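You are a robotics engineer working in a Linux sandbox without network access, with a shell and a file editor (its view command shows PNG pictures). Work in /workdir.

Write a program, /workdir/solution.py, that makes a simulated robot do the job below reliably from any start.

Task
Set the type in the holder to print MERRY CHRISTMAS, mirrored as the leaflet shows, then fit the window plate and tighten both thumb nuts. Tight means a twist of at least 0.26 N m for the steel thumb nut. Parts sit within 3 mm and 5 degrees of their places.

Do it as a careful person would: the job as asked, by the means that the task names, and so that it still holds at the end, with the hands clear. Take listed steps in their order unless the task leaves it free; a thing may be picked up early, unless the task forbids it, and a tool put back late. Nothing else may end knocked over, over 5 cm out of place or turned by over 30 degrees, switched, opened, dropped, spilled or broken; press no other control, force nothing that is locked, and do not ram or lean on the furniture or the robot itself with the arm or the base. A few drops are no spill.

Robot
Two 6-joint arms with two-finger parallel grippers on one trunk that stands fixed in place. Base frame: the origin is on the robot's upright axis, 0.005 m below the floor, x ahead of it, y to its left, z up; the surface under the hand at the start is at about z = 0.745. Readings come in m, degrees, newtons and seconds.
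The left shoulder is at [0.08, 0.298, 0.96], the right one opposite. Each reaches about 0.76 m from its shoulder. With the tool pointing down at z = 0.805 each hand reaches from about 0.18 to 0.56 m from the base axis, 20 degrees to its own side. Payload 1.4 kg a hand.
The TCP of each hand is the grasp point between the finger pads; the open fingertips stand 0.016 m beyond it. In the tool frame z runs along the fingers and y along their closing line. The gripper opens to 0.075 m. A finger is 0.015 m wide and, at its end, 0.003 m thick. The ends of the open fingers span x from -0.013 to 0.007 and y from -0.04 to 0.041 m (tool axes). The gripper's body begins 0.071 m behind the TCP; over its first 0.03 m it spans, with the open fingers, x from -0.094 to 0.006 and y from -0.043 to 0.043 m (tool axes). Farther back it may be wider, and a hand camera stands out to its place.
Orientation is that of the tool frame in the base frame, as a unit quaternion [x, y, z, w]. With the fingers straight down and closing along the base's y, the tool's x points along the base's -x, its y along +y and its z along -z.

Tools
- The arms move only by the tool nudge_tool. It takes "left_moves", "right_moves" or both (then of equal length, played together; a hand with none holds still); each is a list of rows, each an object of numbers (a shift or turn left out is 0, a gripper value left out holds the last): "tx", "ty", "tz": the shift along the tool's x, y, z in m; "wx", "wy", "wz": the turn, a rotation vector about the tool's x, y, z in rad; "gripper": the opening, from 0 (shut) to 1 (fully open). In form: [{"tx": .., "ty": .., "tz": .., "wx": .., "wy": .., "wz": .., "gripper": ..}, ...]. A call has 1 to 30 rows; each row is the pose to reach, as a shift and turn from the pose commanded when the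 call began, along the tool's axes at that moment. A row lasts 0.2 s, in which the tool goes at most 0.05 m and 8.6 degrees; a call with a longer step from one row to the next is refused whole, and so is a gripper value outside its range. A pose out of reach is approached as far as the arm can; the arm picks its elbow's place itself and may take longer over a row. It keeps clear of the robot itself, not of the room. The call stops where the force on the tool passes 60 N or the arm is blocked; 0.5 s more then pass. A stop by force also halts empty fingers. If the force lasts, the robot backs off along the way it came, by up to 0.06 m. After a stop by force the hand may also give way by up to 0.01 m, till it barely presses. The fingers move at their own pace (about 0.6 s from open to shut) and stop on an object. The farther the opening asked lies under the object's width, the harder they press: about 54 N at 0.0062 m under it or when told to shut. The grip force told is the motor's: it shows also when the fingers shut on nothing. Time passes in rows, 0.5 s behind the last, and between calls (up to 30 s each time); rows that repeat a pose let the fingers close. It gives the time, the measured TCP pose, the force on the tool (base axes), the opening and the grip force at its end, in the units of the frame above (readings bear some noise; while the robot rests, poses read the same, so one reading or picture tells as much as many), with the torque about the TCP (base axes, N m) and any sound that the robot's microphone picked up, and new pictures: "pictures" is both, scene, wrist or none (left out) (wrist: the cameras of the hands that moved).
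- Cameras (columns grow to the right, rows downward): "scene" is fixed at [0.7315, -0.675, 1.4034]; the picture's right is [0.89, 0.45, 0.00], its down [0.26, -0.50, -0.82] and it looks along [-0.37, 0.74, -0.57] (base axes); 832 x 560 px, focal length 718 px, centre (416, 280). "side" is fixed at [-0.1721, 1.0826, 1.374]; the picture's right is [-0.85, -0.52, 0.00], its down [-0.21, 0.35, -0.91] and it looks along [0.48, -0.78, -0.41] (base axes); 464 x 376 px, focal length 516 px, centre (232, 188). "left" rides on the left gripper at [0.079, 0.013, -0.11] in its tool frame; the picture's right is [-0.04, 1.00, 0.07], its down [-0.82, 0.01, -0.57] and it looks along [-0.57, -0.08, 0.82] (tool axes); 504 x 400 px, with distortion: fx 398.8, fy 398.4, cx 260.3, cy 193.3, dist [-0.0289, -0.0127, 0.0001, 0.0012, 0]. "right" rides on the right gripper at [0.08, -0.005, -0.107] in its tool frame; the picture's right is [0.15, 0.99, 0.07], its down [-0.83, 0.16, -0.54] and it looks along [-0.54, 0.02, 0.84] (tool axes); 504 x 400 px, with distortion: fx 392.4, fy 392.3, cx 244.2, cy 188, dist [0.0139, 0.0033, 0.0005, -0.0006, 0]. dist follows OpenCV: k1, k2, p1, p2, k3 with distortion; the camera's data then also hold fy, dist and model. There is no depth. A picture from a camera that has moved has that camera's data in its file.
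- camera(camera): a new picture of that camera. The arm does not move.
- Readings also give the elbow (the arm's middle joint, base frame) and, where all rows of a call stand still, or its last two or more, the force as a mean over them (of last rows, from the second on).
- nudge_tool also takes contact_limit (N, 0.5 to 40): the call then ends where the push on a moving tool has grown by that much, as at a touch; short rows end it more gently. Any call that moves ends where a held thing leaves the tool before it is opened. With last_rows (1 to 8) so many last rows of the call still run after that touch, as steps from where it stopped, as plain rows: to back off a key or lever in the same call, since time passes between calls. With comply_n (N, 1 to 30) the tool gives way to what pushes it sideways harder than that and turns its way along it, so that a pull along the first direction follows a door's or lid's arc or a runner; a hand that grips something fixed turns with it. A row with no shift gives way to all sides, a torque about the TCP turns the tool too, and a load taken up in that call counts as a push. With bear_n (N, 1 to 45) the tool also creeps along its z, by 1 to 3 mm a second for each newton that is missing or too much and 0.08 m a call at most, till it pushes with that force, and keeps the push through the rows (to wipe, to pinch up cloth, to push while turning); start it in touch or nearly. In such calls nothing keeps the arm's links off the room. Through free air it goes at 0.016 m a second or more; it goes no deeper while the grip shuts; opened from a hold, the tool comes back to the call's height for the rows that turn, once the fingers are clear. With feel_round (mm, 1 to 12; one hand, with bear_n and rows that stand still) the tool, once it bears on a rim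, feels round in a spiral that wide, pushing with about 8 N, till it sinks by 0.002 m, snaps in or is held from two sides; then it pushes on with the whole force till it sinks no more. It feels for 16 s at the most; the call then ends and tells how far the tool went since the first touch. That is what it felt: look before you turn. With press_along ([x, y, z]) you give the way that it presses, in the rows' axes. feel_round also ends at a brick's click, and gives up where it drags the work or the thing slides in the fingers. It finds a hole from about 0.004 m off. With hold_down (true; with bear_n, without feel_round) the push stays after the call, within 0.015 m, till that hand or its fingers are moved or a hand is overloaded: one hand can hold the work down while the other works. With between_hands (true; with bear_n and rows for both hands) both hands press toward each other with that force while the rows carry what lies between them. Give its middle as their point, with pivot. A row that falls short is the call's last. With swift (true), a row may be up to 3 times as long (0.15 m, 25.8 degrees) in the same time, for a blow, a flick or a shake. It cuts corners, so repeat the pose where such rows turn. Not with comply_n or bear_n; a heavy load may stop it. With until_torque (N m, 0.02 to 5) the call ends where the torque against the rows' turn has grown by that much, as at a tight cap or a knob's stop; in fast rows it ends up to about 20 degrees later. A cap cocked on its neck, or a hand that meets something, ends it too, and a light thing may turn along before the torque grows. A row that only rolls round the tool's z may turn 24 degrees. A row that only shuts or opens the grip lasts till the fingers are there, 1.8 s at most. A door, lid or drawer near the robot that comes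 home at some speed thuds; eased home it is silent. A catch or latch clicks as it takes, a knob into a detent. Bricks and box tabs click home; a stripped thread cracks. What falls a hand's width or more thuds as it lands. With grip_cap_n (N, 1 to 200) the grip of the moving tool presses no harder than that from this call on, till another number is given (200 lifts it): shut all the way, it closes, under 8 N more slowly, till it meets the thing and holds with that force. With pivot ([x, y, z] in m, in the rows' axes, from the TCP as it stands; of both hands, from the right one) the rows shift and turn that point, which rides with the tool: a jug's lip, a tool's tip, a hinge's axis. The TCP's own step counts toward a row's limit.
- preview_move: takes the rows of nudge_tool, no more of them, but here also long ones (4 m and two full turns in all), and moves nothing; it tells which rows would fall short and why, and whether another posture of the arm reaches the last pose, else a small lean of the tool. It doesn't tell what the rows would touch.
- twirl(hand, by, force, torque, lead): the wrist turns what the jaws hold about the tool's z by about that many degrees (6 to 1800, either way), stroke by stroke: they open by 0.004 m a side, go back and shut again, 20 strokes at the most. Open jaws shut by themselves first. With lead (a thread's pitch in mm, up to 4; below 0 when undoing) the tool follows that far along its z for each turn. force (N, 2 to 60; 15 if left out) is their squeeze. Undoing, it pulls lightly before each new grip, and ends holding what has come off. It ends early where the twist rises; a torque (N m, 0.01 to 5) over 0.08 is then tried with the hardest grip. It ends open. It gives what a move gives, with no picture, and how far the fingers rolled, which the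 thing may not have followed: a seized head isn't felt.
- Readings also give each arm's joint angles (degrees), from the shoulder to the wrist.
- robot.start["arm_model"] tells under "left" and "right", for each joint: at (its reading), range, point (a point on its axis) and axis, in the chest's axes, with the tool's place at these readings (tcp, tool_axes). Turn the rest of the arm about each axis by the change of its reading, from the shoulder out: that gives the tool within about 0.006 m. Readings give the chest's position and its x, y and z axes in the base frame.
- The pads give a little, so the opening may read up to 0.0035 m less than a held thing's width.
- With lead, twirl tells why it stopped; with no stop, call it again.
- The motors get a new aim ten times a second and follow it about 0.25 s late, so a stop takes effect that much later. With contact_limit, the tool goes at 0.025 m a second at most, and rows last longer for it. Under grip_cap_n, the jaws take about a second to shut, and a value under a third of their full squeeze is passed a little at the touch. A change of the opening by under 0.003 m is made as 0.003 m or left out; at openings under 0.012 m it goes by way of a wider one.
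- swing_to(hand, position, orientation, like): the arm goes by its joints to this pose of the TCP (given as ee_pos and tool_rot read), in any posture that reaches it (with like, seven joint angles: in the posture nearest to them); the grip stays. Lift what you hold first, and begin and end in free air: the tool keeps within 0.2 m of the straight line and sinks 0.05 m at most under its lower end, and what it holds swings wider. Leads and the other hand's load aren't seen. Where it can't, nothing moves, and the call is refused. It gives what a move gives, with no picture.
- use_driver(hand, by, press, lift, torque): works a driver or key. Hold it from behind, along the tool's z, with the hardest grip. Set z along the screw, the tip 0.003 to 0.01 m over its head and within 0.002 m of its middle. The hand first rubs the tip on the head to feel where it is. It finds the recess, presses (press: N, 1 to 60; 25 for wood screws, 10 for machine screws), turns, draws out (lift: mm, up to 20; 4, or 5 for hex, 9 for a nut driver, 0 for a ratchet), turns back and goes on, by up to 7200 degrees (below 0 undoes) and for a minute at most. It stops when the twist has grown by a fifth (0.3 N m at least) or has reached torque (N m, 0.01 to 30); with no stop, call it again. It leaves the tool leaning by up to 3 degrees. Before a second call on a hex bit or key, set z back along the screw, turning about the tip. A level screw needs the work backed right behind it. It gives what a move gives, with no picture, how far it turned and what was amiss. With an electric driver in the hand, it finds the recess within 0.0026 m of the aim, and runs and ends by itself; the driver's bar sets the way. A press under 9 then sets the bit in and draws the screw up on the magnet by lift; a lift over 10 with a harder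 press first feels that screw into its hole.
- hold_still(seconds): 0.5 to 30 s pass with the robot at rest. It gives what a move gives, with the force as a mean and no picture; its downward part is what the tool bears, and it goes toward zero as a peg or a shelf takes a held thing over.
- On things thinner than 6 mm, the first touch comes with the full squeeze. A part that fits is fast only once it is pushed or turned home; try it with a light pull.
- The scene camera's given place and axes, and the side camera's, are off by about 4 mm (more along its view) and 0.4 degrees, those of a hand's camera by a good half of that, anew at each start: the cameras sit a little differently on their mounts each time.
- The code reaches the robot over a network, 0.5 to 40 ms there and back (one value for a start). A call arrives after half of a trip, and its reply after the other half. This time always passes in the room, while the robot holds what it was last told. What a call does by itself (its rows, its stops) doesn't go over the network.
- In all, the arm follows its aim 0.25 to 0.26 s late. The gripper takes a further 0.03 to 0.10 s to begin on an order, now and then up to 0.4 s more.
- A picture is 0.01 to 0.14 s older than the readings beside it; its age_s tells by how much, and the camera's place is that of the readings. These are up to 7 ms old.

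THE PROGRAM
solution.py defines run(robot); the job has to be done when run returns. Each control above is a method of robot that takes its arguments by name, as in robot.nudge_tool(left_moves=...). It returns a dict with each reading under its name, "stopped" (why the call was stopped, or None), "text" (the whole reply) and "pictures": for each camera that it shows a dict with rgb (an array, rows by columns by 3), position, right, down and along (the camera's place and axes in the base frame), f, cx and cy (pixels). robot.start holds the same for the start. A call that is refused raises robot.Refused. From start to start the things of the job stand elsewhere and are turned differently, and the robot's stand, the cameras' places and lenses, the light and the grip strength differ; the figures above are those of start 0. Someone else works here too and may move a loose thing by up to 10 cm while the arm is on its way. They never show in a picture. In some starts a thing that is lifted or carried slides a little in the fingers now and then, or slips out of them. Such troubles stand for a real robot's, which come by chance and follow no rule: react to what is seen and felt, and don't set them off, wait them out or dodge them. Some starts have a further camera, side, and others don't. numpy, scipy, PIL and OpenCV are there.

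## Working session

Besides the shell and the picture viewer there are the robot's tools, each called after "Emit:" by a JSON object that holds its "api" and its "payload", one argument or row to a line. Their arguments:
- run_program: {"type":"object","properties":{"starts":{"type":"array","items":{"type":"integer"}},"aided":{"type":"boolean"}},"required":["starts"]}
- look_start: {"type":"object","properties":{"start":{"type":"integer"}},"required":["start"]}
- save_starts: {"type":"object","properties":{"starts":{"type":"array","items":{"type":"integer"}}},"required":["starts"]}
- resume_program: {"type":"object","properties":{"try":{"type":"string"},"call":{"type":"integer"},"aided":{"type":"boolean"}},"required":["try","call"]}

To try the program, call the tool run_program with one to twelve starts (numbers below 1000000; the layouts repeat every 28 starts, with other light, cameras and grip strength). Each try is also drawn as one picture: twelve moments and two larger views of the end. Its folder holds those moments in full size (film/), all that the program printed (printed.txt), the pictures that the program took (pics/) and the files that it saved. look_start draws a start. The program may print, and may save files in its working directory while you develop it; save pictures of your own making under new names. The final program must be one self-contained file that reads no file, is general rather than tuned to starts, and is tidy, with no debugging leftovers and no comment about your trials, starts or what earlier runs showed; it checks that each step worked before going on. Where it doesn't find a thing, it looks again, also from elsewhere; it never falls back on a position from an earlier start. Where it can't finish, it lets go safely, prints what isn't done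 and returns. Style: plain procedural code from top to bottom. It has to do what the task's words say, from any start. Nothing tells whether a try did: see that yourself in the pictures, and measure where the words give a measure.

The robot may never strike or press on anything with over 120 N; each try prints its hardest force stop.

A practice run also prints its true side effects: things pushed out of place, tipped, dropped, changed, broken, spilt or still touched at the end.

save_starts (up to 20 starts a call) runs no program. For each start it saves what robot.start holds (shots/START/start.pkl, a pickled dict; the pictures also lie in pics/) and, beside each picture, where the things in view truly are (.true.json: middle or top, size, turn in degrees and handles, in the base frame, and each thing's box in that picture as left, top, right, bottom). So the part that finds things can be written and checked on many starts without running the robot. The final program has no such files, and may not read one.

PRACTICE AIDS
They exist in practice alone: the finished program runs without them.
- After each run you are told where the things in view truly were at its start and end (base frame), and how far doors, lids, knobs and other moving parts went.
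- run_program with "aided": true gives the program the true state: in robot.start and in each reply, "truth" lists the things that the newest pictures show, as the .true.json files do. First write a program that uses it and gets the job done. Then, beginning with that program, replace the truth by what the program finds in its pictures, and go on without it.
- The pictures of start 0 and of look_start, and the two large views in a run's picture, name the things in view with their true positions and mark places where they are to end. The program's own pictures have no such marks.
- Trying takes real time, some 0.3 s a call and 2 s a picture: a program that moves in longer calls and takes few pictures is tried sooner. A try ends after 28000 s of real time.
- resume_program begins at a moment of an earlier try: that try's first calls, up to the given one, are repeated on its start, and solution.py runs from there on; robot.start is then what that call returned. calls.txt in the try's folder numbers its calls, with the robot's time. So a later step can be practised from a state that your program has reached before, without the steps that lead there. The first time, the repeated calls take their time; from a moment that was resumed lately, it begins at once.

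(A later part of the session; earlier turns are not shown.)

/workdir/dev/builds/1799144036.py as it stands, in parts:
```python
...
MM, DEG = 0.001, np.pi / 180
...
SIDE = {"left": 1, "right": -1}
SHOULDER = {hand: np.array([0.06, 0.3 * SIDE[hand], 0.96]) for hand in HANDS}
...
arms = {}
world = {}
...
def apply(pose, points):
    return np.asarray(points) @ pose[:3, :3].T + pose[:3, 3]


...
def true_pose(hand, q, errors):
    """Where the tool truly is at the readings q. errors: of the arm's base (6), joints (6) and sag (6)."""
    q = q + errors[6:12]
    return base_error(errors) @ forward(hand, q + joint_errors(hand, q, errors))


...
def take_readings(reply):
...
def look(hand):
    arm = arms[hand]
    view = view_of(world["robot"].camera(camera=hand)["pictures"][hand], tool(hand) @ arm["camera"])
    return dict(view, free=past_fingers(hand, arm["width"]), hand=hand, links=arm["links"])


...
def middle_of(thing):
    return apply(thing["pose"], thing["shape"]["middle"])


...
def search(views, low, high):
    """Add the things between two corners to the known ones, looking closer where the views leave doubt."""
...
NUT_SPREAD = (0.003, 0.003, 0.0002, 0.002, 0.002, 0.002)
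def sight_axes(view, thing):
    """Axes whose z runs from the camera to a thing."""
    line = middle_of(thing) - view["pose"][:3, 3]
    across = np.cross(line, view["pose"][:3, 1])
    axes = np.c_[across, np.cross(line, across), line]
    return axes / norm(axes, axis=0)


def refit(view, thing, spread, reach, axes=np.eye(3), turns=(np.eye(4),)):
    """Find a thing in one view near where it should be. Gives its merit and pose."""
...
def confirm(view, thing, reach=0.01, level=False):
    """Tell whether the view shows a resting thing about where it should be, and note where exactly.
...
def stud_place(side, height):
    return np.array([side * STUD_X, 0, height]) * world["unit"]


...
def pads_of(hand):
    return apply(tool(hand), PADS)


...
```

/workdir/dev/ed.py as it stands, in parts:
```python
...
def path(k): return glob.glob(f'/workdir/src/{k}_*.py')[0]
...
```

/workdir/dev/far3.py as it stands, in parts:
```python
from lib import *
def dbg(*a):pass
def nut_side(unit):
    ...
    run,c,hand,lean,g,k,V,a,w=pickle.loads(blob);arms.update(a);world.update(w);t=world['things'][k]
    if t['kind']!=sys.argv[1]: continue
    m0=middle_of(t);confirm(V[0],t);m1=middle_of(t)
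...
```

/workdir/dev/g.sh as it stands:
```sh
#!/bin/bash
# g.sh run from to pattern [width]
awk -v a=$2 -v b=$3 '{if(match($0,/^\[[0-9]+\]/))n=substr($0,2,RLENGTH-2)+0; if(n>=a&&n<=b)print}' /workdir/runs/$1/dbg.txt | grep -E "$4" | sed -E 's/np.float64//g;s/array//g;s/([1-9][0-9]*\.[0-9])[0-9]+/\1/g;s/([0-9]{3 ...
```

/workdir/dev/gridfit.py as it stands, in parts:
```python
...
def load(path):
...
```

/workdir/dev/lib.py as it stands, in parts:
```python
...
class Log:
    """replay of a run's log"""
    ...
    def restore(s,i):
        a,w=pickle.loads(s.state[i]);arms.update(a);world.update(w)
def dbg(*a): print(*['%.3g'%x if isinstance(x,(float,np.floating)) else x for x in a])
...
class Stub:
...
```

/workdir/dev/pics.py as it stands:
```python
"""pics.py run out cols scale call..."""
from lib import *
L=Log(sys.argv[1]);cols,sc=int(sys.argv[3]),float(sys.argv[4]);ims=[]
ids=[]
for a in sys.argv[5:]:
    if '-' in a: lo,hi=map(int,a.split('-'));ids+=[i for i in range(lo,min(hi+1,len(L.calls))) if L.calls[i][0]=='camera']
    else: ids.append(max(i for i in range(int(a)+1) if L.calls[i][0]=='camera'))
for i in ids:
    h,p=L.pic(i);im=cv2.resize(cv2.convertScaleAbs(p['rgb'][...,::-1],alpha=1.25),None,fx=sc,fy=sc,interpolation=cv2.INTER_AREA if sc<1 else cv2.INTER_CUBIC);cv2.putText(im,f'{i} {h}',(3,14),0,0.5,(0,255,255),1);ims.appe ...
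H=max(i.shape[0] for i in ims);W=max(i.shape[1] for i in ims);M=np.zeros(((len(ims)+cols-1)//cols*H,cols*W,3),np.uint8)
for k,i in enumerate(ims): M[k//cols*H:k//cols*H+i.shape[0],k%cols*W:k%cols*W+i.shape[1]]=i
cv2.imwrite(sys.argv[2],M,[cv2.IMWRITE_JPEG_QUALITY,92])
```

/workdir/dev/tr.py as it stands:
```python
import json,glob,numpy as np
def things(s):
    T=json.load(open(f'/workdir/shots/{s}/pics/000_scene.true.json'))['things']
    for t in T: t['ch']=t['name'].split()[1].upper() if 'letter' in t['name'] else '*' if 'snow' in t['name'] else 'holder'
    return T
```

View /workdir/v/a.jpg

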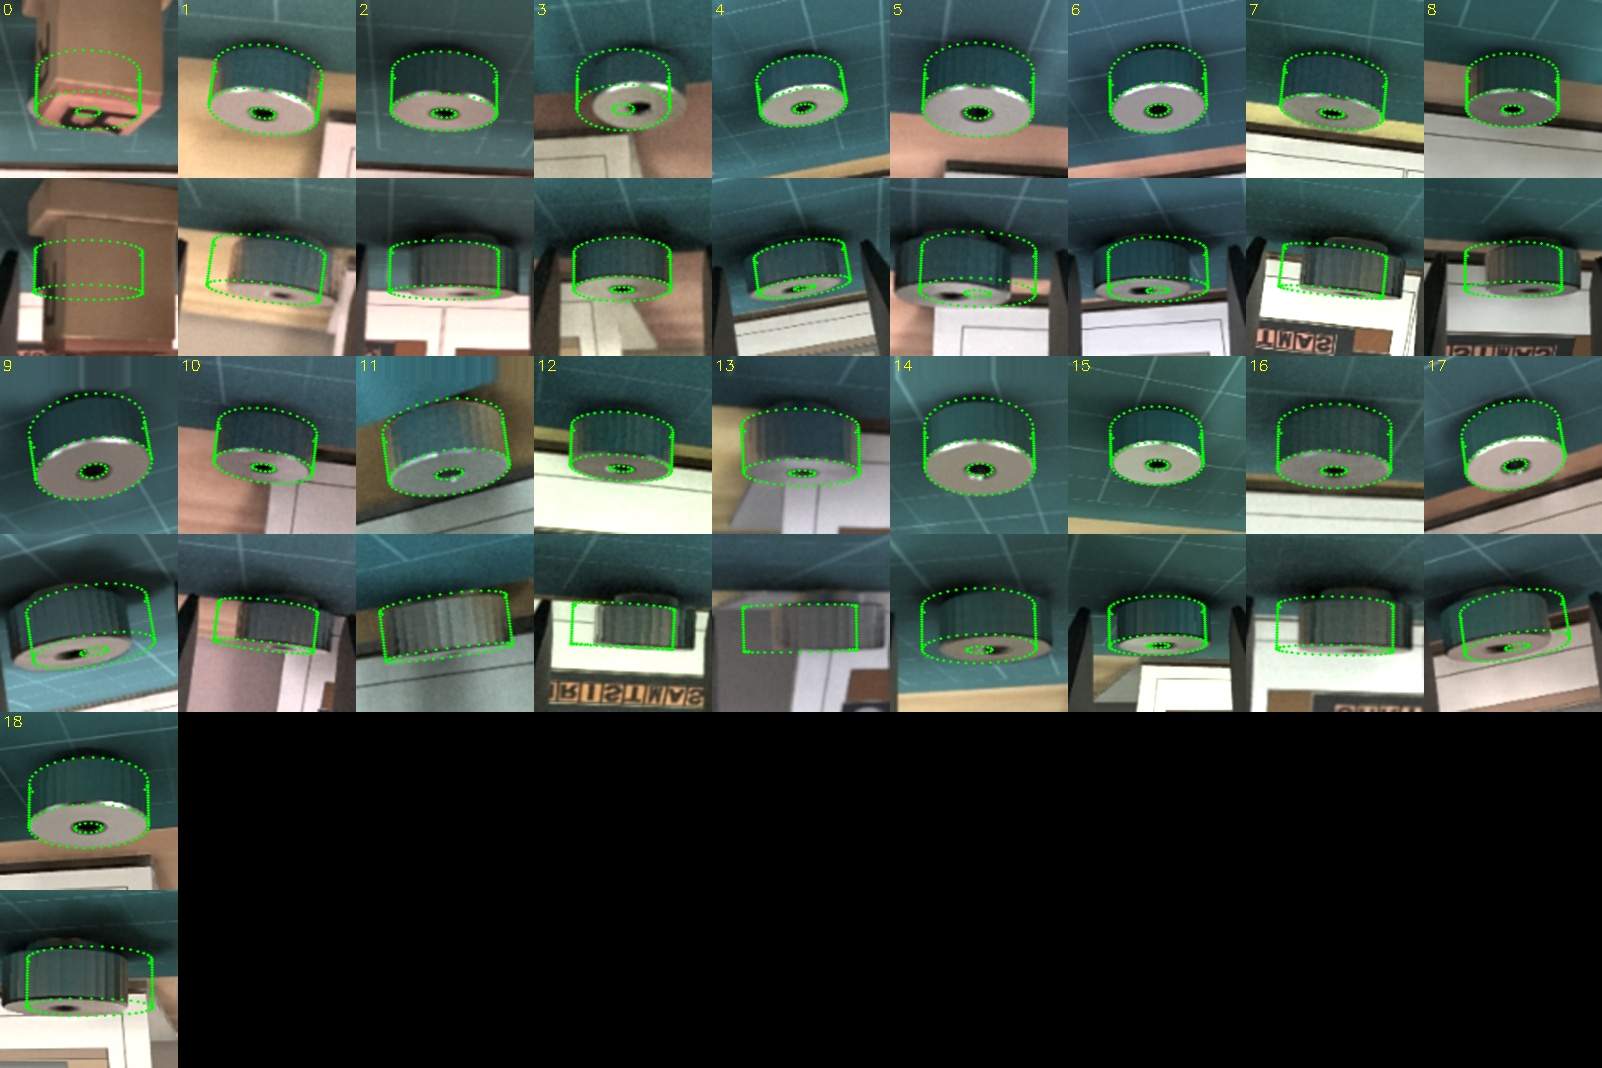

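```bash
cd /workdir/dev; sed -i "s/^def dbg(\*a):pass/import lib;lib.dbg=lambda *a:0/; s/if t\['kind'\]!=sys.argv\[1\]: continue/if t['kind']!=sys.argv[1] or lean<float(sys.argv[2]): continue/" far3.py; python far3.py block 49 | sed -E 's/([0-9]\.[0-9])[0-9]([] ])/\1\2/g' | tr -s ' '
```

```text
0 033_start14 212 S 56.2 ['19.6', '25.4'] 0.714 conf [-0.0 2.8 1.9] joint 0.4 [ 0.1 0. -0.0] tip [ 2.8 -2.5 5.1]
1 033_start18 179 A 57.0 ['18.2', '18.5'] 0.687 conf [-1.1 1.5 0.6] joint 0.5 [-1.0 -0.0 0.2] tip [ 5.2 -1.4 0.7]
2 033_start18 193 T 54.0 ['16', '16.8'] 0.685 conf [ 3.6 -1.5 -0.1] joint 0.4 [ 1.4 -0.0 -0.4] tip [ 2.2 -1.6 3.1]
3 033_start2 160 S 57.0 ['19.7', '20'] 0.714 conf [ 3.0 -4.9 2.5] joint 0.3 [ 0.0 0. -0.0] tip [-2.7 -0.2 -4.6]
4 033_start20 183 A 56.1 ['21', '21.4'] 0.708 conf [5.7 0.2 3.2] joint 0.4 [ 9.6 -0.1 -1.9] tip [-5.2 0.6 3.8]
5 033_start31 173 None 54.0 ['24.1', '23.7'] 0.713 conf [ 0.2 -5.1 -0.8] joint 0.4 [-0.7 0.0 0.0] tip [-4.5 2.1 -0.5]
6 033_start46 156 T 56.0 ['16.1', '16.7'] 0.686 conf [-3.2 -5.7 7.6] joint 0.4 [-1.6 -0.0 0.2] tip [4.1 1.0 1.5]
7 033_start46 172 A 57.0 ['18.2', '18.5'] 0.686 conf [ 1.7 -2.6 -0.2] joint 0.4 [-0.3 -0.0 0.0] tip [2.7 2.1 1.1]
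8 033_start48 191 A 57.0 ['15.7', '21.3'] 0.705 conf [-1.0 4.6 -0.8] joint 0.4 [-0.0 -0. -0.0] tip [ 3. -1.6 1. ]
9 033_start49 242 Y 57.1 ['17.9', '23.8'] 0.708 conf [ 1.4 0.6 -1.3] joint 0.4 [ 2.8 -1.0 -0.8] tip [0.6 0.6 3.4]
10 033_start74 194 A 57.0 ['18.2', '18.5'] 0.687 conf [ 1.4 -3.2 0.4] joint 0.6 [ 0.6 -0.1 -0.1] tip [ 2.8 -1.4 0.5]
11 033_start74 209 T 54.0 ['16', '16.7'] 0.684 conf [ 3.5 -2.2 -2.5 ] joint 0.4 [-1.2 -0.0 0.3] tip [ 5. -2.5 -0.0]
12 033_start76 180 A 56.0 ['15.7', '21.3'] 0.705 conf [ 0.3 6.1 -1. ] joint 0.4 [-1.8 0.0 0.5] tip [ 6.6 -2.1 1.5]
13 034_start18 502 A 57.0 ['17.9', '18.6'] 0.684 conf [-2.5 1.0 -0.2] joint 0.4 [-1.3 0.0 0.4 ] tip [ 4.2 -1.5 -0.0]
14 034_start18 624 T 54.0 ['16.3', '16.8'] 0.687 conf [ 3.7 -1.6 3.2] joint 0.5 [ 3.2 -0.0 -1.0] tip [ 0.9 -1.6 3.4]
15 034_start2 432 S 57.0 ['19.7', '20'] 0.713 conf [ 2.0 -7.8 3.8] joint 0.4 [ 2.0 0.0 -1.7] tip [3.3 2.4 3.8]
16 034_start20 739 A 56.1 ['20.7', '21.4'] 0.706 conf [ 3.4 -3.7 -0.4] joint 0.3 [3.3 4.9 0.8] tip [ 0.7 -2.7 1.3]
17 034_start21 531 Y 52.0 ['17.8', '18.6'] 0.673 conf [ 1.7 1.4 -0.2] joint 0.5 [-0.0 0.2 -0.0] tip [ 2.1 -0.6 0.7]
18 034_start4 649 A 54.0 ['16.7', '19.9'] 0.677 conf [ 6.4 3.1 -1.1] joint 0.5 [ 0.3 0.0 -0.1] tip [ 0.5 -0.3 -3.8]
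19 045_start110 556 I 50.0 ['15.1', '15.7'] 0.659 conf [-1.0 4.4 0.3] joint 0.3 [ 5.6 -4.7 -0.5] tip [-1.7 4.0 0.7 ]
20 045_start96 603 R 57.0 ['16', '19.3'] 0.699 conf [ 1.0 -2.3 -2.3] joint 0.4 [ 0.7 -0.0 -0.1] tip [2.6 1.0 3.3]
21 045_start98 745 None 57.0 ['19.3', '22.8'] 0.713 conf [ 0.5 -4.1 -0.1] joint 0.4 [ 0.2 0.0 -0.0] tip [1.6 1.3 4.3]
22 047_start108 482 * 57.0 ['12.6', '25.4'] 0.713 conf [ 0.6 7.1 -3.0] joint 0.4 [-1.0 -0.0 0.3] tip [ 4.9 -1.0 0.9]
23 047_start84 818 None 52.0 ['16', '16.3'] 0.659 conf [-1.4 -3.2 1.6] joint 0.3 [ 5.7 0.4 -1.2] tip [-0.7 1.3 0.9]
24 047_start87 755 None 54.0 ['0', '23.8'] 0.710 conf [ 3.3 -5.7 0.0] joint 0.3 [ 9.6 0.5 -1.7] tip [-6.0 -2.0 1.0]
25 047_start87 774 None 53.7 ['23.8', '25.2'] 0.706 conf [-0.6 -2.4 -1.2] joint 0.4 [10.3 -0.7 -3.0] tip [-10.0 -1.9 4.3]
26 047_start93 504 E 50.0 ['17.6', '18.2'] 0.673 conf [ 0.6 1.6 -0.1] joint 0.4 [-1.6 0.0 0.5] tip [ 4.0 -0.3 0.8]
```

View /workdir/v/a.jpg

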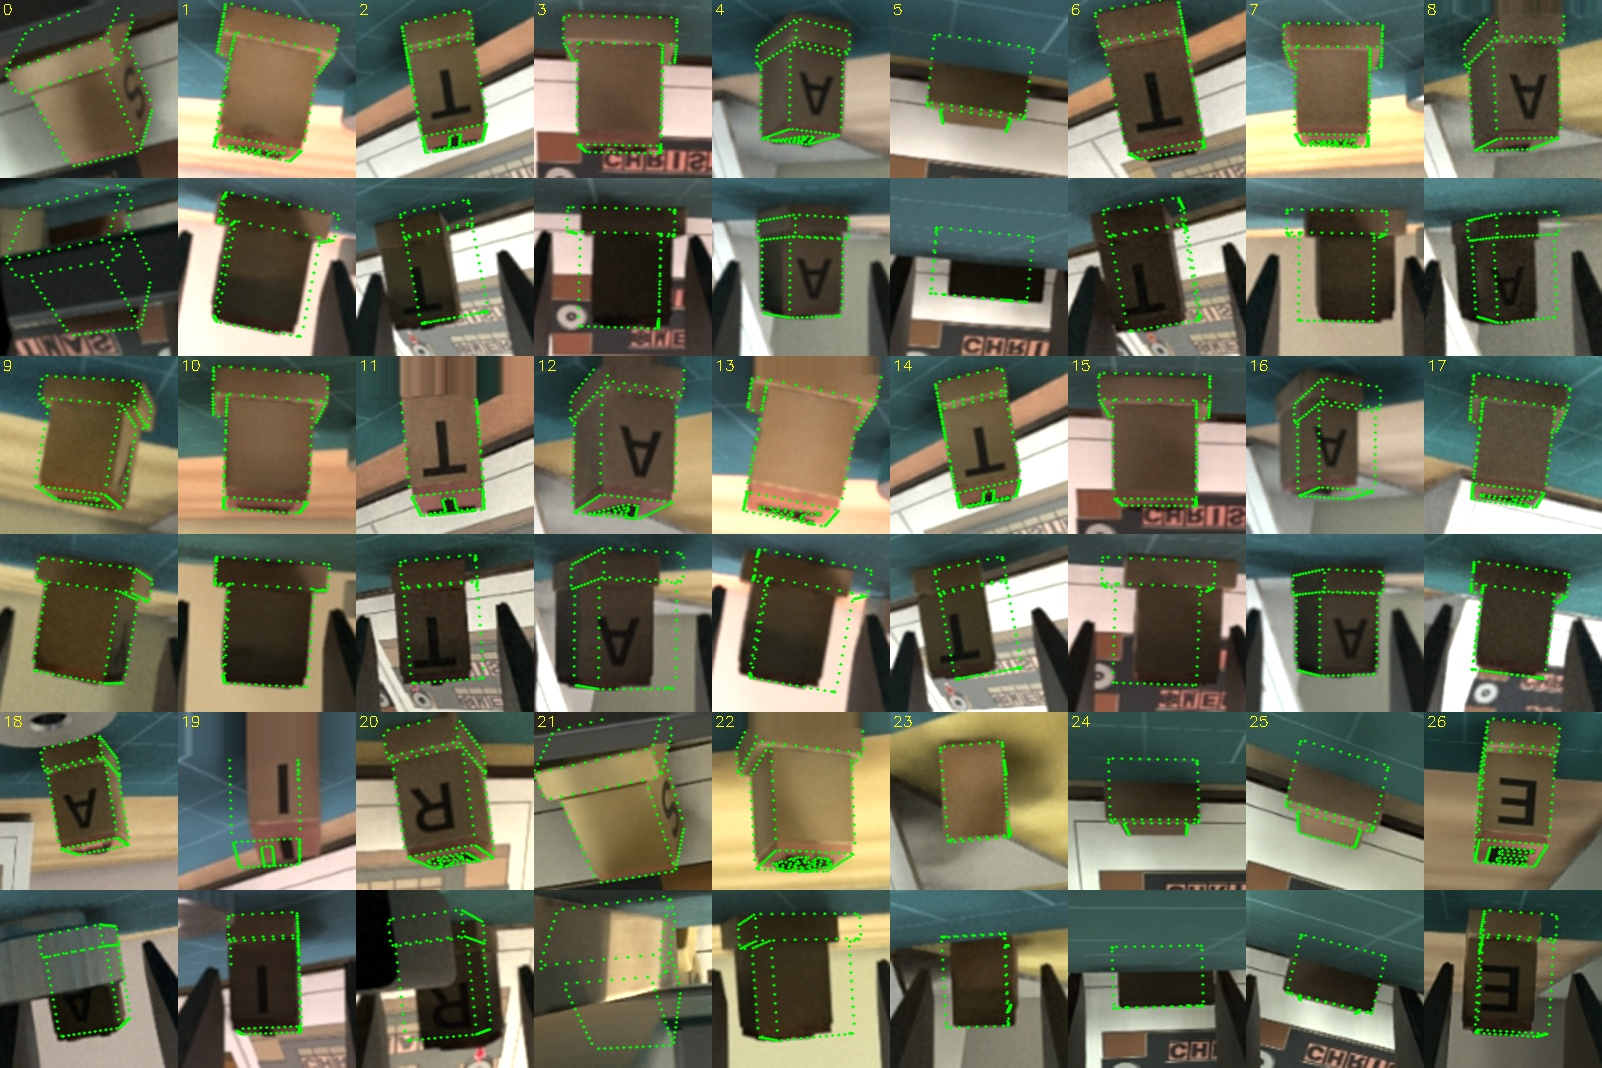

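```bash
cd /workdir/dev; cat > far4.py <<'E'
from lib import *
import lib;lib.dbg=lambda *a:0
L=None;rows=[]
for blob in pickle.load(open('/tmp/far2.pkl','rb')):
    run,c,hand,lean,g,k,V,a,w=pickle.loads(blob);arms.update(a);world.update(w);t=world['things'][k]
    if not run.startswith('04') and not run.startswith('034'): continue
    if not L or L.run!=run: L=Log(run)
    Q={}
    for i in range(c-3,V[1]['i']+1):
        r=L.calls[i][2]
        if not isinstance(r,str) and 'left_ee_pos' in r: take_readings(r)
        Q[i]=arms[hand]['q'][0]/DEG
    res=[]
    for v in V:
        v=dict(v,pose=true_pose(hand,np.r_[Q[v['i']]*DEG,v['links'][1:]],arms[hand]['errors'])@arms[hand]['camera'])
        sc,P=refit(v,t,NUT_SPREAD,0.01,sight_axes(v,t));d=apply(P,t['shape']['middle'])-SHOULDER[hand];d0=middle_of(t)-SHOULDER[hand]
        res+=[sc,-(np.arctan2(d[1],d[0])-np.arctan2(d0[1],d0[0]))/DEG]
    dq=np.diff([Q[i] for i in range(c-1,V[1]['i'])]);n=V[0]['i']-c
    if res[2]>0.4: print(run[4:],hand[0],'travel',dq[:n].round(0),'link1 %.2f'%res[1],' then',dq[n+1:].round(2),'link2 %.2f'%res[3],'age %.2f'%L.calls[V[0]['i']][2]['pictures'][hand]['age_s'])
E
python far4.py | tr -s ' '
```

```text
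start11 r travel [ 0. 62.] link1 0.19 then [-0.45 -0.1 0.05 0. 0.05] link2 0.08 age 0.03
start18 r travel [-26.] link1 0.02 then [ 0.12 0.06 -0.04 -0.08] link2 0.26 age 0.03
start18 r travel [-37.] link1 0.02 then [0.11 0.13] link2 0.13 age 0.03
start2 r travel [ 0. 62.] link1 0.53 then [-1.08 -0.01 0.07 -0.02 0.01] link2 0.35 age 0.03
start2 r travel [ 0. 75.] link1 0.29 then [-0.83 0.06] link2 0.12 age 0.05
start2 r travel [ 0. 71.] link1 0.17 then [-0.61 0.08 -0. ] link2 0.03 age 0.03
start20 l travel [2.] link1 -0.24 then [-0.36 0. 0.02] link2 -0.17 age 0.13
start20 l travel [30.] link1 0.16 then [-0.68 -0.02 -0.01 -0.07 -0.05] link2 0.06 age 0.10
start21 r travel [-41.] link1 -0.01 then [-0. -0.03 0.05 -0.11] link2 -0.04 age 0.09
start23 l travel [ -0. -50.] link1 -0.03 then [ 0.37 -0.02] link2 0.14 age 0.09
start4 l travel [ 0. -70.] link1 -0.11 then [ 0.46 -0.01 0. -0.07 -0. 0.01 0.07] link2 -0.22 age 0.11
start4 l travel [ -0. -66.] link1 0.09 then [-0.11 -0.06 -0.04] link2 0.34 age 0.10
start8 l travel [ 0. -60.] link1 -0.16 then [0.58 0.02 0.03] link2 -0.06 age 0.10
start8 l travel [36.] link1 0.39 then [-0.82 -0.02 0. 0.03] link2 0.16 age 0.10
start8 r travel [-39.] link1 -0.28 then [ 0.64 -0.02 0.03] link2 -0.11 age 0.09
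start8 l travel [ -0. -66.] link1 -0.12 then [ 0.71 0.04 0.03 -0.01] link2 -0.06 age 0.09
start101 l travel [18.] link1 0.22 then [-0.39 0.04 -0.02 -0.06 -0.05 0.04 -0.01] link2 0.11 age 0.11
start101 r travel [ 0. 61.] link1 0.22 then [-0.72 0.07 0.01] link2 0.38 age 0.11
start103 l travel [24.] link1 0.02 then [ 0.05 -0.05 0.1 0.1 ] link2 -0.15 age 0.12
start103 r travel [ 0. 64.] link1 0.16 then [-0.66 0.11 -0.02] link2 0.88 age 0.10
start106 l travel [18.] link1 0.04 then [-0.32 -0.04 0.06 0.02] link2 -0.16 age 0.03
start106 l travel [ 0. -74.] link1 -0.12 then [ 0.72 -0.1 0.04] link2 0.14 age 0.05
start106 r travel [ 0. -0. 47.] link1 0.21 then [-0.7 0.03 0.03 0.05 -0.01 -0.07] link2 -0.01 age 0.02
start109 r travel [-18.] link1 -0.03 then [-0.04 0.07 -0.04 0.01] link2 0.02 age 0.01
start109 l travel [ 0. -69.] link1 -0.24 then [ 0.66 -0.07 0. ] link2 -0.05 age 0.03
start110 l travel [ 0. 0. -63.] link1 -0.22 then [ 0.55 0. -0.05] link2 -0.02 age 0.10
start111 r travel [ 0. 60.] link1 0.11 then [-0.36 0.06 0.03 -0.05] link2 -0.07 age 0.03
start111 l travel [-2.] link1 0.16 then [-0.26 -0.04 -0. 0.06] link2 0.06 age 0.04
start94 r travel [ 0. 71.] link1 0.03 then [-0.4 0.07 0.01] link2 0.16 age 0.07
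start96 l travel [10. 0.] link1 0.07 then [-0.27 0.07 0.08] link2 -0.06 age 0.04
start98 r travel [-17.] link1 -0.14 then [ 0.7 -0.01 -0.04] link2 -0.08 age 0.04
start108 l travel [ 0. -58.] link1 -0.44 then [ 0.54 0.09 -0.06] link2 -0.25 age 0.03
start84 r travel [ 0. 61.] link1 0.45 then [-0.9 0.01 0.04] link2 0.29 age 0.11
start84 r travel [ 0. 80.] link1 0.37 then [-0.75 0.09 0.03 -0.04] link2 0.29 age 0.12
start84 l travel [47.] link1 0.12 then [0.34 0.03] link2 -0.09 age 0.09
start84 r travel [ 0. 72.] link1 0.53 then [-1.05 -0.03 0. 0.05] link2 -0.31 age 0.12
start85 r travel [-46.] link1 -0.40 then [ 0.73 0.02 -0.08] link2 -0.24 age 0.04
start85 r travel [ 0. 0. 54.] link1 0.19 then [-0.64 0.03 -0.01 -0.03 -0.04 0.01 0.02] link2 0.08 age 0.01
start87 r travel [-1. -0.] link1 0.34 then [-0.64 0.08 -0.01 -0.13 0.06 -0.04 0.06] link2 0.40 age 0.13
start87 r travel [ 0. 57.] link1 -0.17 then [0.04 0.08] link2 -0.32 age 0.11
start89 r travel [ 0. 53.] link1 0.17 then [-0.54 -0.18] link2 0.15 age 0.04
start89 r travel [ 0. 50.] link1 0.25 then [-0.62 0.2 0.03 -0.02 -0.15] link2 0.10 age 0.04
start89 r travel [ 0. 60.] link1 0.06 then [-0.63 0.02 0.1 -0.01] link2 0.32 age 0.02
start91 l travel [ 0. -71.] link1 -0.23 then [0.44 0.04 0.01] link2 -0.12 age 0.05
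start93 r travel [-43.] link1 -0.01 then [ 0.14 -0.05 0.01] link2 0.25 age 0.04
start93 l travel [29.] link1 0.05 then [-0.74 -0.01 -0.07 0.06 -0.01 -0.01 0.01] link2 -0.03 age 0.04
start93 l travel [ 0. -68.] link1 -0.25 then [ 0.94 -0.11] link2 0.09 age 0.02
```

```bash
cd /workdir/dev; grep -n "TAKE nut\|MARK nut" ../runs/047_start90/dbg.txt | cut -c1-120 | head; ./g.sh 047_start90 1010 1098 "confirm|held|sinks" | head -60
```

```text
891:[1010] TAKE nut None [ 591.44 -302.33  754.62] right 0.245 to [ 400. -420.  740.] lean 20
900:[1024] TAKE nut None [ 398.61 -421.49  745.46] right 0.00068 to [ 324.59 -120.51  779.62] lean 0
982:[1098] MARK nut
[1013] confirm nut 0.82 [-0.28 -2.1 -0.43 0. -0.01 0.]
[1020] held 0.67 [-0.42 -0.14 -0.01 0. -0. -0.]
[1024] confirm nut 0.69 [-1.3 -1.4 -0.87 -0.01 -0.03 -0.]
[1026] confirm nut 0.65 [-0.54 0.17 -0.33 -0.01 0. -0.]
[1032] held 0.58 [-1.4 -0.93 -0.06 -0. -0.02 -0.]
[1032] confirm holder 0.67 [-0.37 0.39 -0.98 -0.02 0.58 -0.01]
[1034] sinks [0.26 -2.1 5.2]
[1037] held 0.46 [1.1 -0.11 -0. -0.01 -0. -0.]
[1037] confirm holder 0.6 [-1.1 1.8 -0. 0. -0. 0.26]
[1042] sinks [1. -0.41 8.1]
[1044] held 0.46 [0.08 -0.03 -0.02 -0.01 -0.01 -0.]
[1044] confirm holder 0.58 [0.62 -1.5 -0. -0. -0. -0.24]
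[1046] sinks [0.47 -2.6 7.6]
[1048] held 0.47 [0.06 -0.09 -0.05 -0.01 -0.02 -0.]
[1048] confirm holder 0.57 [-0.28 -0.17 -0. -0. -0. 0.03]
[1053] sinks [-0.35 0.01 7.5]
[1055] held 0.45 [-0.08 0. -0.04 -0.01 -0.02 -0.]
[1055] confirm holder 0.59 [-0.31 0.78 -0. 0. -0. 0.32]
[1057] sinks [1.5 -1.7 7.6]
[1059] held 0.43 [-0.28 0.04 -0.01 -0.01 -0. -0.]
[1059] confirm holder 0.58 [0.07 -0.37 -0. -0. -0. -0.35]
[1062] sinks [-0.54 -1.1 7.2]
[1064] held 0.51 [-0.4 0.47 0.02 0. 0. 0.]
[1064] confirm holder 0.59 [-0.81 0.62 -0. -0. -0. 0.38]
[1068] sinks [0.49 0.72 7.5]
[1070] held 0.44 [0.04 -0.01 -0.02 0. -0.01 -0.]
[1070] confirm holder 0.59 [1.6 -0.72 -0. -0. -0. -0.39]
[1072] sinks [0.89 -1.6 7.3]
[1074] held 0.51 [0. -0.03 -0.03 0. -0.01 0.]
[1074] confirm holder 0.57 [-0.47 0.4 -0. -0. -0. 0.17]
[1077] sinks [-2. -0.4 7.4]
[1079] held 0.47 [0.04 0.07 -0.02 0. -0.01 0.]
[1079] confirm holder 0.57 [0.82 -1.1 -0. -0. -0. -0.25]
[1082] sinks [-0.84 1.2 7.6]
[1084] held 0.50 [0.01 -1.0 -0.04 -0. -0.01 -0.]
[1084] confirm holder 0.59 [-1.1 1.4 -0. -0. -0. 0.27]
[1087] sinks [-1.1 1.5 7.8]
[1089] held 0.43 [-0.33 0.99 -0.03 0.01 -0.01 0.]
[1089] confirm holder 0.60 [-0.26 -0.89 -0. -0. -0. 0.12]
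[1093] sinks [-0.35 -0.28 0.54]
```

```bash
cd /workdir/dev; cat > pl1.py <<'E'
from lib import *
import lib,re;lib.dbg=lambda *a:0
def seq(run,c,end):
    L=Log(run);L.restore(max(s for s in L.state if s<=c));H=world['holder']
    R=world['robot']=Stub(L);hist=[];last=None;hand=None;out=[]
    for i,(n,k,r) in enumerate(L.calls[:end]):
        if i<c or isinstance(r,str): continue
        if 'left_ee_pos' in r:
            take_readings(r);hand='left' if 'left_moves' in k else 'right' if 'right_moves' in k else hand
            if hand:
                if last is not None: hist.append((arms[hand]['q'][0]-last)/DEG)
                last=arms[hand]['q'][0]
        if n=='camera':
            stud=stud_place(-SIDE[hand],0)
            if norm(pads_of(hand)-apply(H['pose'],stud))>0.07: hist=[];continue
            R.i=i;v=look(hand);model=(v['links'][0]-arms[hand]['q'][0])/DEG
            v['pose']=true_pose(hand,np.r_[arms[hand]['q'][0],v['links'][1:]],arms[hand]['errors'])@arms[hand]['camera']
            confirm(v,H,0.006,bool(out));d=apply(H['pose'],stud)-SHOULDER[hand]
            out.append((i,-np.arctan2(d[1],d[0])/DEG,norm(d[:2])/MM,model,np.array(hist[-7:])));hist=[]
    m=np.mean([o[1:3] for o in out],0)
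    for o in out: print(o[0],'link %5.2f'%(o[1]-m[0]),'r %4.1f'%(o[2]-m[1]),'model %5.2f'%o[3],o[4])
if __name__=='__main__': seq(sys.argv[1],int(sys.argv[2]),int(sys.argv[3]))
E
python pl1.py 047_start90 1024 1094; grep "TAKE nut\|MARK nut" ../runs/047_start84/dbg.txt | cut -c1-30 | head -4 | tr '\n' ' '
```

```text
1031 link  0.19 r -0.1 model -0.14 [ 0.1   0.07  0.05 -0.06 52.25]
1036 link -0.02 r  0.6 model  0.14 [ 0.12 -0.41  0.22 -1.6 ]
1043 link  0.01 r -0.1 model -0.04 [ 0.08 -0.03  0.04 -0.02  0.37 -0.1 ]
1047 link -0.03 r -0.3 model -0.08 [ 0.06 -0.35  0.22]
1054 link  0.01 r  0.2 model  0.06 [ 0.12 -0.02  0.01  0.   -0.1  -0.08]
1058 link  0.02 r -0.4 model  0.06 [-0.    0.23 -0.2 ]
1063 link -0.14 r -0.4 model  0.03 [ 0.06  0.07 -0.27  0.11]
1069 link  0.07 r  0.2 model  0.01 [ 0.03 -0.02 -0.04  0.26 -0.15]
1073 link -0.01 r  0.3 model -0.01 [ 0.03  0.13 -0.13]
1078 link  0.03 r -0.0 model -0.14 [ 0.12  0.01 -0.55  0.38]
1083 link -0.09 r  0.3 model -0.01 [-0.89  0.12  0.01  0.02]
1088 link -0.06 r -0.4 model -0.07 [-0.02  0.79 -0.18  0.11]
[1047] TAKE nut None [564.27 3 [1105] MARK nut [1105] TAKE nut None [740.76 - 
```

```bash
cd /workdir/dev; cat > pl2.py <<'E'
from lib import *
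import re
rows=[]
for d in sorted(glob.glob('/workdir/runs/04[57]*')):
    run=os.path.basename(d)
    try: L=Log(run)
    except Exception: continue
    lines=open(d+'/dbg.txt').read().split('\n');cur=None
    for l in lines:
        m=re.match(r'\[(\d+)\] TAKE (nut|block) \S+ \[.*?\] (\w+) .* to \[(.*?)\]',l)
        if m:
            cur=dict(c=int(m[1]),kind=m[2],hand=m[3],to=np.array(m[4].split(),float)*MM,prev=None,n=0);L.restore(max(s for s in L.state if s<=cur['c']))
        if 'dipped' in l or 'MARK' in l or 'sight' in l: cur=None
        m=re.match(r'\[(\d+)\] +confirm holder \S+ \[(.*?)\]',l)
        if m and cur:
            i=int(m[1])-1;o=np.array(m[2].split(),float);h=cur['hand'];H=world['holder']['pose']
            mv=o[:3]*MM+np.cross(o[3:]*DEG,cur['to']-H[:3,3]);r=(cur['to']-SHOULDER[h])*[1,1,0];lat=np.cross(r,mv)[2]/norm(r)**2/DEG
            lo=cur['prev'] if cur['prev'] else i-2;Q=[]
            if cur['prev']: m0=(arms[h]['links']-arms[h]['q'])/DEG;Q=[arms[h]['q']/DEG]
            for j in range(lo,i):
                rr=L.calls[j][2]
                if not isinstance(rr,str) and 'left_ee_pos' in rr and L.calls[j][0]!='camera': take_readings(rr);Q.append(arms[h]['q']/DEG)
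            dq=np.diff(Q,axis=0)
            if not cur['prev']: arms[h]['links']=arms[h]['q'];cur['travel']=dq[-1] if len(dq) else np.zeros(6)
            elif len(dq): rows.append(dict(kind=cur['kind'],n=cur['n'],travel=cur['travel']*(cur['n']==1),m0=m0,m1=(arms[h]['links']-arms[h]['q'])/DEG,lat=lat,rad=mv@r/norm(r)/MM,yaw=o[5],dq=dq,pdq=cur.get('dq',dq*0)))
            cur['prev']=i;cur['n']+=1
            if cur['n']>1: cur['dq']=dq
pickle.dump(rows,open('pl2.pkl','wb'))
E
python pl2.py; cat > pl3.py <<'E'
import pickle,numpy as np
np.set_printoptions(precision=3,suppress=True,linewidth=170)
R=pickle.load(open('pl2.pkl','rb'))
def lead(dq,k,s=0):
    for d in dq: s=np.clip(s+np.sign(d)*max(abs(d)-k,0)*2,-1,1)
    return s
for name,S in (('first',[r for r in R if r['n']==1 and r['kind']=='block']),('firstnut',[r for r in R if r['n']==1 and r['kind']=='nut']),('later',[r for r in R if r['n']>1])):
    lat=np.array([r['lat'] for r in S]);dm=np.array([r['m1'][0]-r['m0'][0] for r in S]);y=dm-lat
    print(name,len(S),'model rms',np.sqrt((lat**2).mean()).round(3),'no play',np.sqrt((y**2).mean()).round(3),'rad',np.std([r['rad'] for r in S]).round(2),np.mean([r['rad'] for r in S]).round(2))
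    X=np.array([[np.tanh(r['travel'][0]/10),r['m1'][0]-r['m0'][0],np.clip(r['dq'][-1,0],-.3,.3)-np.clip(r['pdq'][-1,0],-.3,.3),lead(r['dq'][:,0],.2)-lead(r['pdq'][:,0],.2)] for r in S])
    b=np.linalg.lstsq(X,y,rcond=None)[0];print('  travel,lag,last,lead',b,np.std(y-X@b).round(3))
    for j in (1,2,3):
        x=np.array([r['m1'][j]-r['m0'][j] for r in S]);print('  rad vs play',j,np.polyfit(x,[r['rad'] for r in S],1),end='')
    print()
E
python pl3.py
```

```text
first 302 model rms 0.2 no play 0.183 rad 0.34 0.31
  travel,lag,last,lead [-0.141  0.361 -0.397  0.057] 0.087
  rad vs play 1 [-2.973  0.204]  rad vs play 2 [-5.946  0.204]  rad vs play 3 [5.946 0.204]
firstnut 33 model rms 0.301 no play 0.193 rad 0.44 0.2
  travel,lag,last,lead [-0.039  0.439  0.127  0.16 ] 0.109
  rad vs play 1 [4.562 0.065]  rad vs play 2 [-4.658  0.133]  rad vs play 3 [5.62  0.124]
later 75 model rms 0.111 no play 0.086 rad 0.41 0.07
  travel,lag,last,lead [0.    0.413 0.032 0.025] 0.079
  rad vs play 1 [-4.717 -0.018]  rad vs play 2 [-6.171  0.066]  rad vs play 3 [6.356 0.066]
```

```bash
cd /workdir/dev; cat > pl4.py <<'E'
import pickle,numpy as np,itertools
R=pickle.load(open('pl2.pkl','rb'))
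def res(P,T,a,b,k,keep=1):
    out=[]
    for r in R:
        if r['n']==1: s=T*np.tanh(r['travel'][0]/5)
        s0=s
        for d in r['dq'][:,0]: s=min(max(keep*s-a*d+b*np.sign(d)*max(abs(d)-k,0),-P),P)
        out.append(r['m1'][0]-r['m0'][0]-r['lat']-(s-s0))
    return np.array(out)
G=[np.array([(r['n']==1 and r['kind']=='block',r['n']==1 and r['kind']=='nut',r['n']>1)[g] for r in R]) for g in range(3)]
def sc(*p):
    e=res(*p);return [round(float(np.sqrt((e[g]**2).mean())),3) for g in G]
out=sorted((sum(s:=sc(*p)),p,s) for p in itertools.product((0,.03,.06,.1,.14,.18),(.1,.14,.18),(0,.3,.6,1),(0,.5,1,1.5,2.5),(.1,.2,.4),(1,)))
for o in out[:8]: print(o[1:])
for p in ((.14,0,1,0,0),(0,.14,1,0,0),(.03,.14,1,0,0),(.06,.14,1,0,0),(.1,.14,.4,0,0),(0,.1,1,0,0)): print(p,sc(*p))
np.set_printoptions(precision=2,suppress=True,linewidth=170)
for r in R[:330:15]: print(r['n'],round(r['travel'][0]),r['dq'][:,0],'y %.2f'%(r['m1'][0]-r['m0'][0]-r['lat']))
E
python pl4.py
```

```text
((0.06, 0.14, 0.6, 1.5, 0.4, 1), [0.096, 0.128, 0.081])
((0.06, 0.14, 0.6, 1, 0.4, 1), [0.097, 0.128, 0.081])
((0.03, 0.14, 0.3, 0.5, 0.4, 1), [0.102, 0.128, 0.078])
((0.03, 0.14, 0.3, 1, 0.4, 1), [0.101, 0.128, 0.08])
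((0.06, 0.14, 0.6, 1, 0.2, 1), [0.094, 0.127, 0.088])
((0.06, 0.14, 0.6, 2.5, 0.4, 1), [0.097, 0.126, 0.086])
((0.03, 0.14, 0.3, 0.5, 0.2, 1), [0.1, 0.128, 0.082])
((0.03, 0.14, 0.3, 1.5, 0.4, 1), [0.101, 0.128, 0.081])
(0.14, 0, 1, 0, 0) [0.2, 0.301, 0.111]
(0, 0.14, 1, 0, 0) [0.111, 0.135, 0.086]
(0.03, 0.14, 1, 0, 0) [0.1, 0.145, 0.088]
(0.06, 0.14, 1, 0, 0) [0.095, 0.159, 0.089]
(0.1, 0.14, 0.4, 0, 0) [0.123, 0.186, 0.098]
(0, 0.1, 1, 0, 0) [0.122, 0.142, 0.086]
1 70 [ 0.06 -0.22 -0.02] y -0.13
1 0 [-0.1  -0.11  0.17] y 0.08
1 -3 [ 0.09 -0.02 -0.35 -0.08] y 0.05
1 -54 [-0.08  0.31 -0.02] y 0.23
1 -54 [ 0.9   0.13 -0.02 -0.26 -0.05] y 0.17
1 48 [-0.87  0.15 -0.02  0.06 -1.42  0.03] y -0.10
1 -11 [0.07 0.29 0.15] y -0.08
1 -20 [ 0.91  0.09  0.07 -0.14  0.17] y -0.01
1 -52 [ 0.88 -0.01 -0.29 -0.  ] y 0.31
1 -19 [-0.21  0.82 -0.16 -0.05] y 0.25
1 0 [-1.71 -0.01  0.27 -0.07] y -0.16
1 44 [0.07 0.2  0.05] y -0.26
3 0 [-0.02 -0.21  0.14] y -0.01
1 -22 [ 0.97 -0.07 -0.05] y 0.28
3 0 [ 0.13 -0.13  0.12] y -0.10
1 18 [-0.95  0.03  0.    0.17 -0.07] y -0.16
1 -19 [ 0.36 -0.07  0.05 -0.05 -0.01 -0.  ] y -0.01
1 -24 [-0.18 -0.01  0.69 -0.1 ] y 0.12
4 0 [-0.08  0.11 -0.02] y -0.05
1 -24 [ 0.06  0.47 -0.15] y 0.11
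1 -36 [-0.12 -0.05 -0.07  0.47 -0.08] y 0.17
2 0 [-0.02  0.04  0.03 -0.37  0.3 ] y -0.08
```

```bash
cd /workdir/dev; grep -n "PLAY\|links" ../src/*.py | grep -v "^../src/c_motion" | cut -c1-170; ./g.sh 047_start90 1098 1200 "inspected|nut |busy|FIND" | head -30; python pics.py 047_start90 ../v/a.jpg 3 1 $(python - <<'E'
import re
L=[l for l in open('/workdir/runs/047_start90/dbg.txt') if 'inspected' in l]
for l in L:
    c=int(l[1:].split(']')[0]);p=[float(x) for x in re.search(r'inspected \[(.*?)\]',l)[1].split()]
    if c>1098 and abs(p[0]-720)<25 and abs(p[1]-132)<25: print(f'{c-8}-{c}');break
E
)
```

```text
../src/a_head.py:35:PLAY = np.array([0.14, 0.04, 0.02, 0.02, 0.04, 0.06]) * DEG
../src/d_vision.py:36:    return dict(view, free=past_fingers(hand, arm["width"]), hand=hand, links=arm["links"])
../src/f_calibrate.py:61:    return {"hand": view["hand"], "links": view["links"], "seen": seen, "weight": inv(np.linalg.cholesky(scatter))}
../src/f_calibrate.py:68:                   for key in ("links", "seen", "weight")] for hand in hands}
../src/f_calibrate.py:76:            arm, (links, seen, weight) = arms[hand], data[hand]
../src/f_calibrate.py:79:            camera = true_pose(hand, links, arm["errors"]) @ arm["camera"]
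[1098] FIND ALL AGAIN
[1165] busy [0.31 0.2 0.09 0.09 0.08 0.08 0.07]
[1171] nut 0.41
[1171] inspected [720 132 760] None
[1177] nut 0.17
[1177] inspected [296 596 760] None
[1183] nut 0.15
[1183] inspected [716 264 760] None
[1192] nut 0.15
[1192] inspected [376 -384 760] None
[1200] nut 0.17
[1200] inspected [420 288 760] None
```

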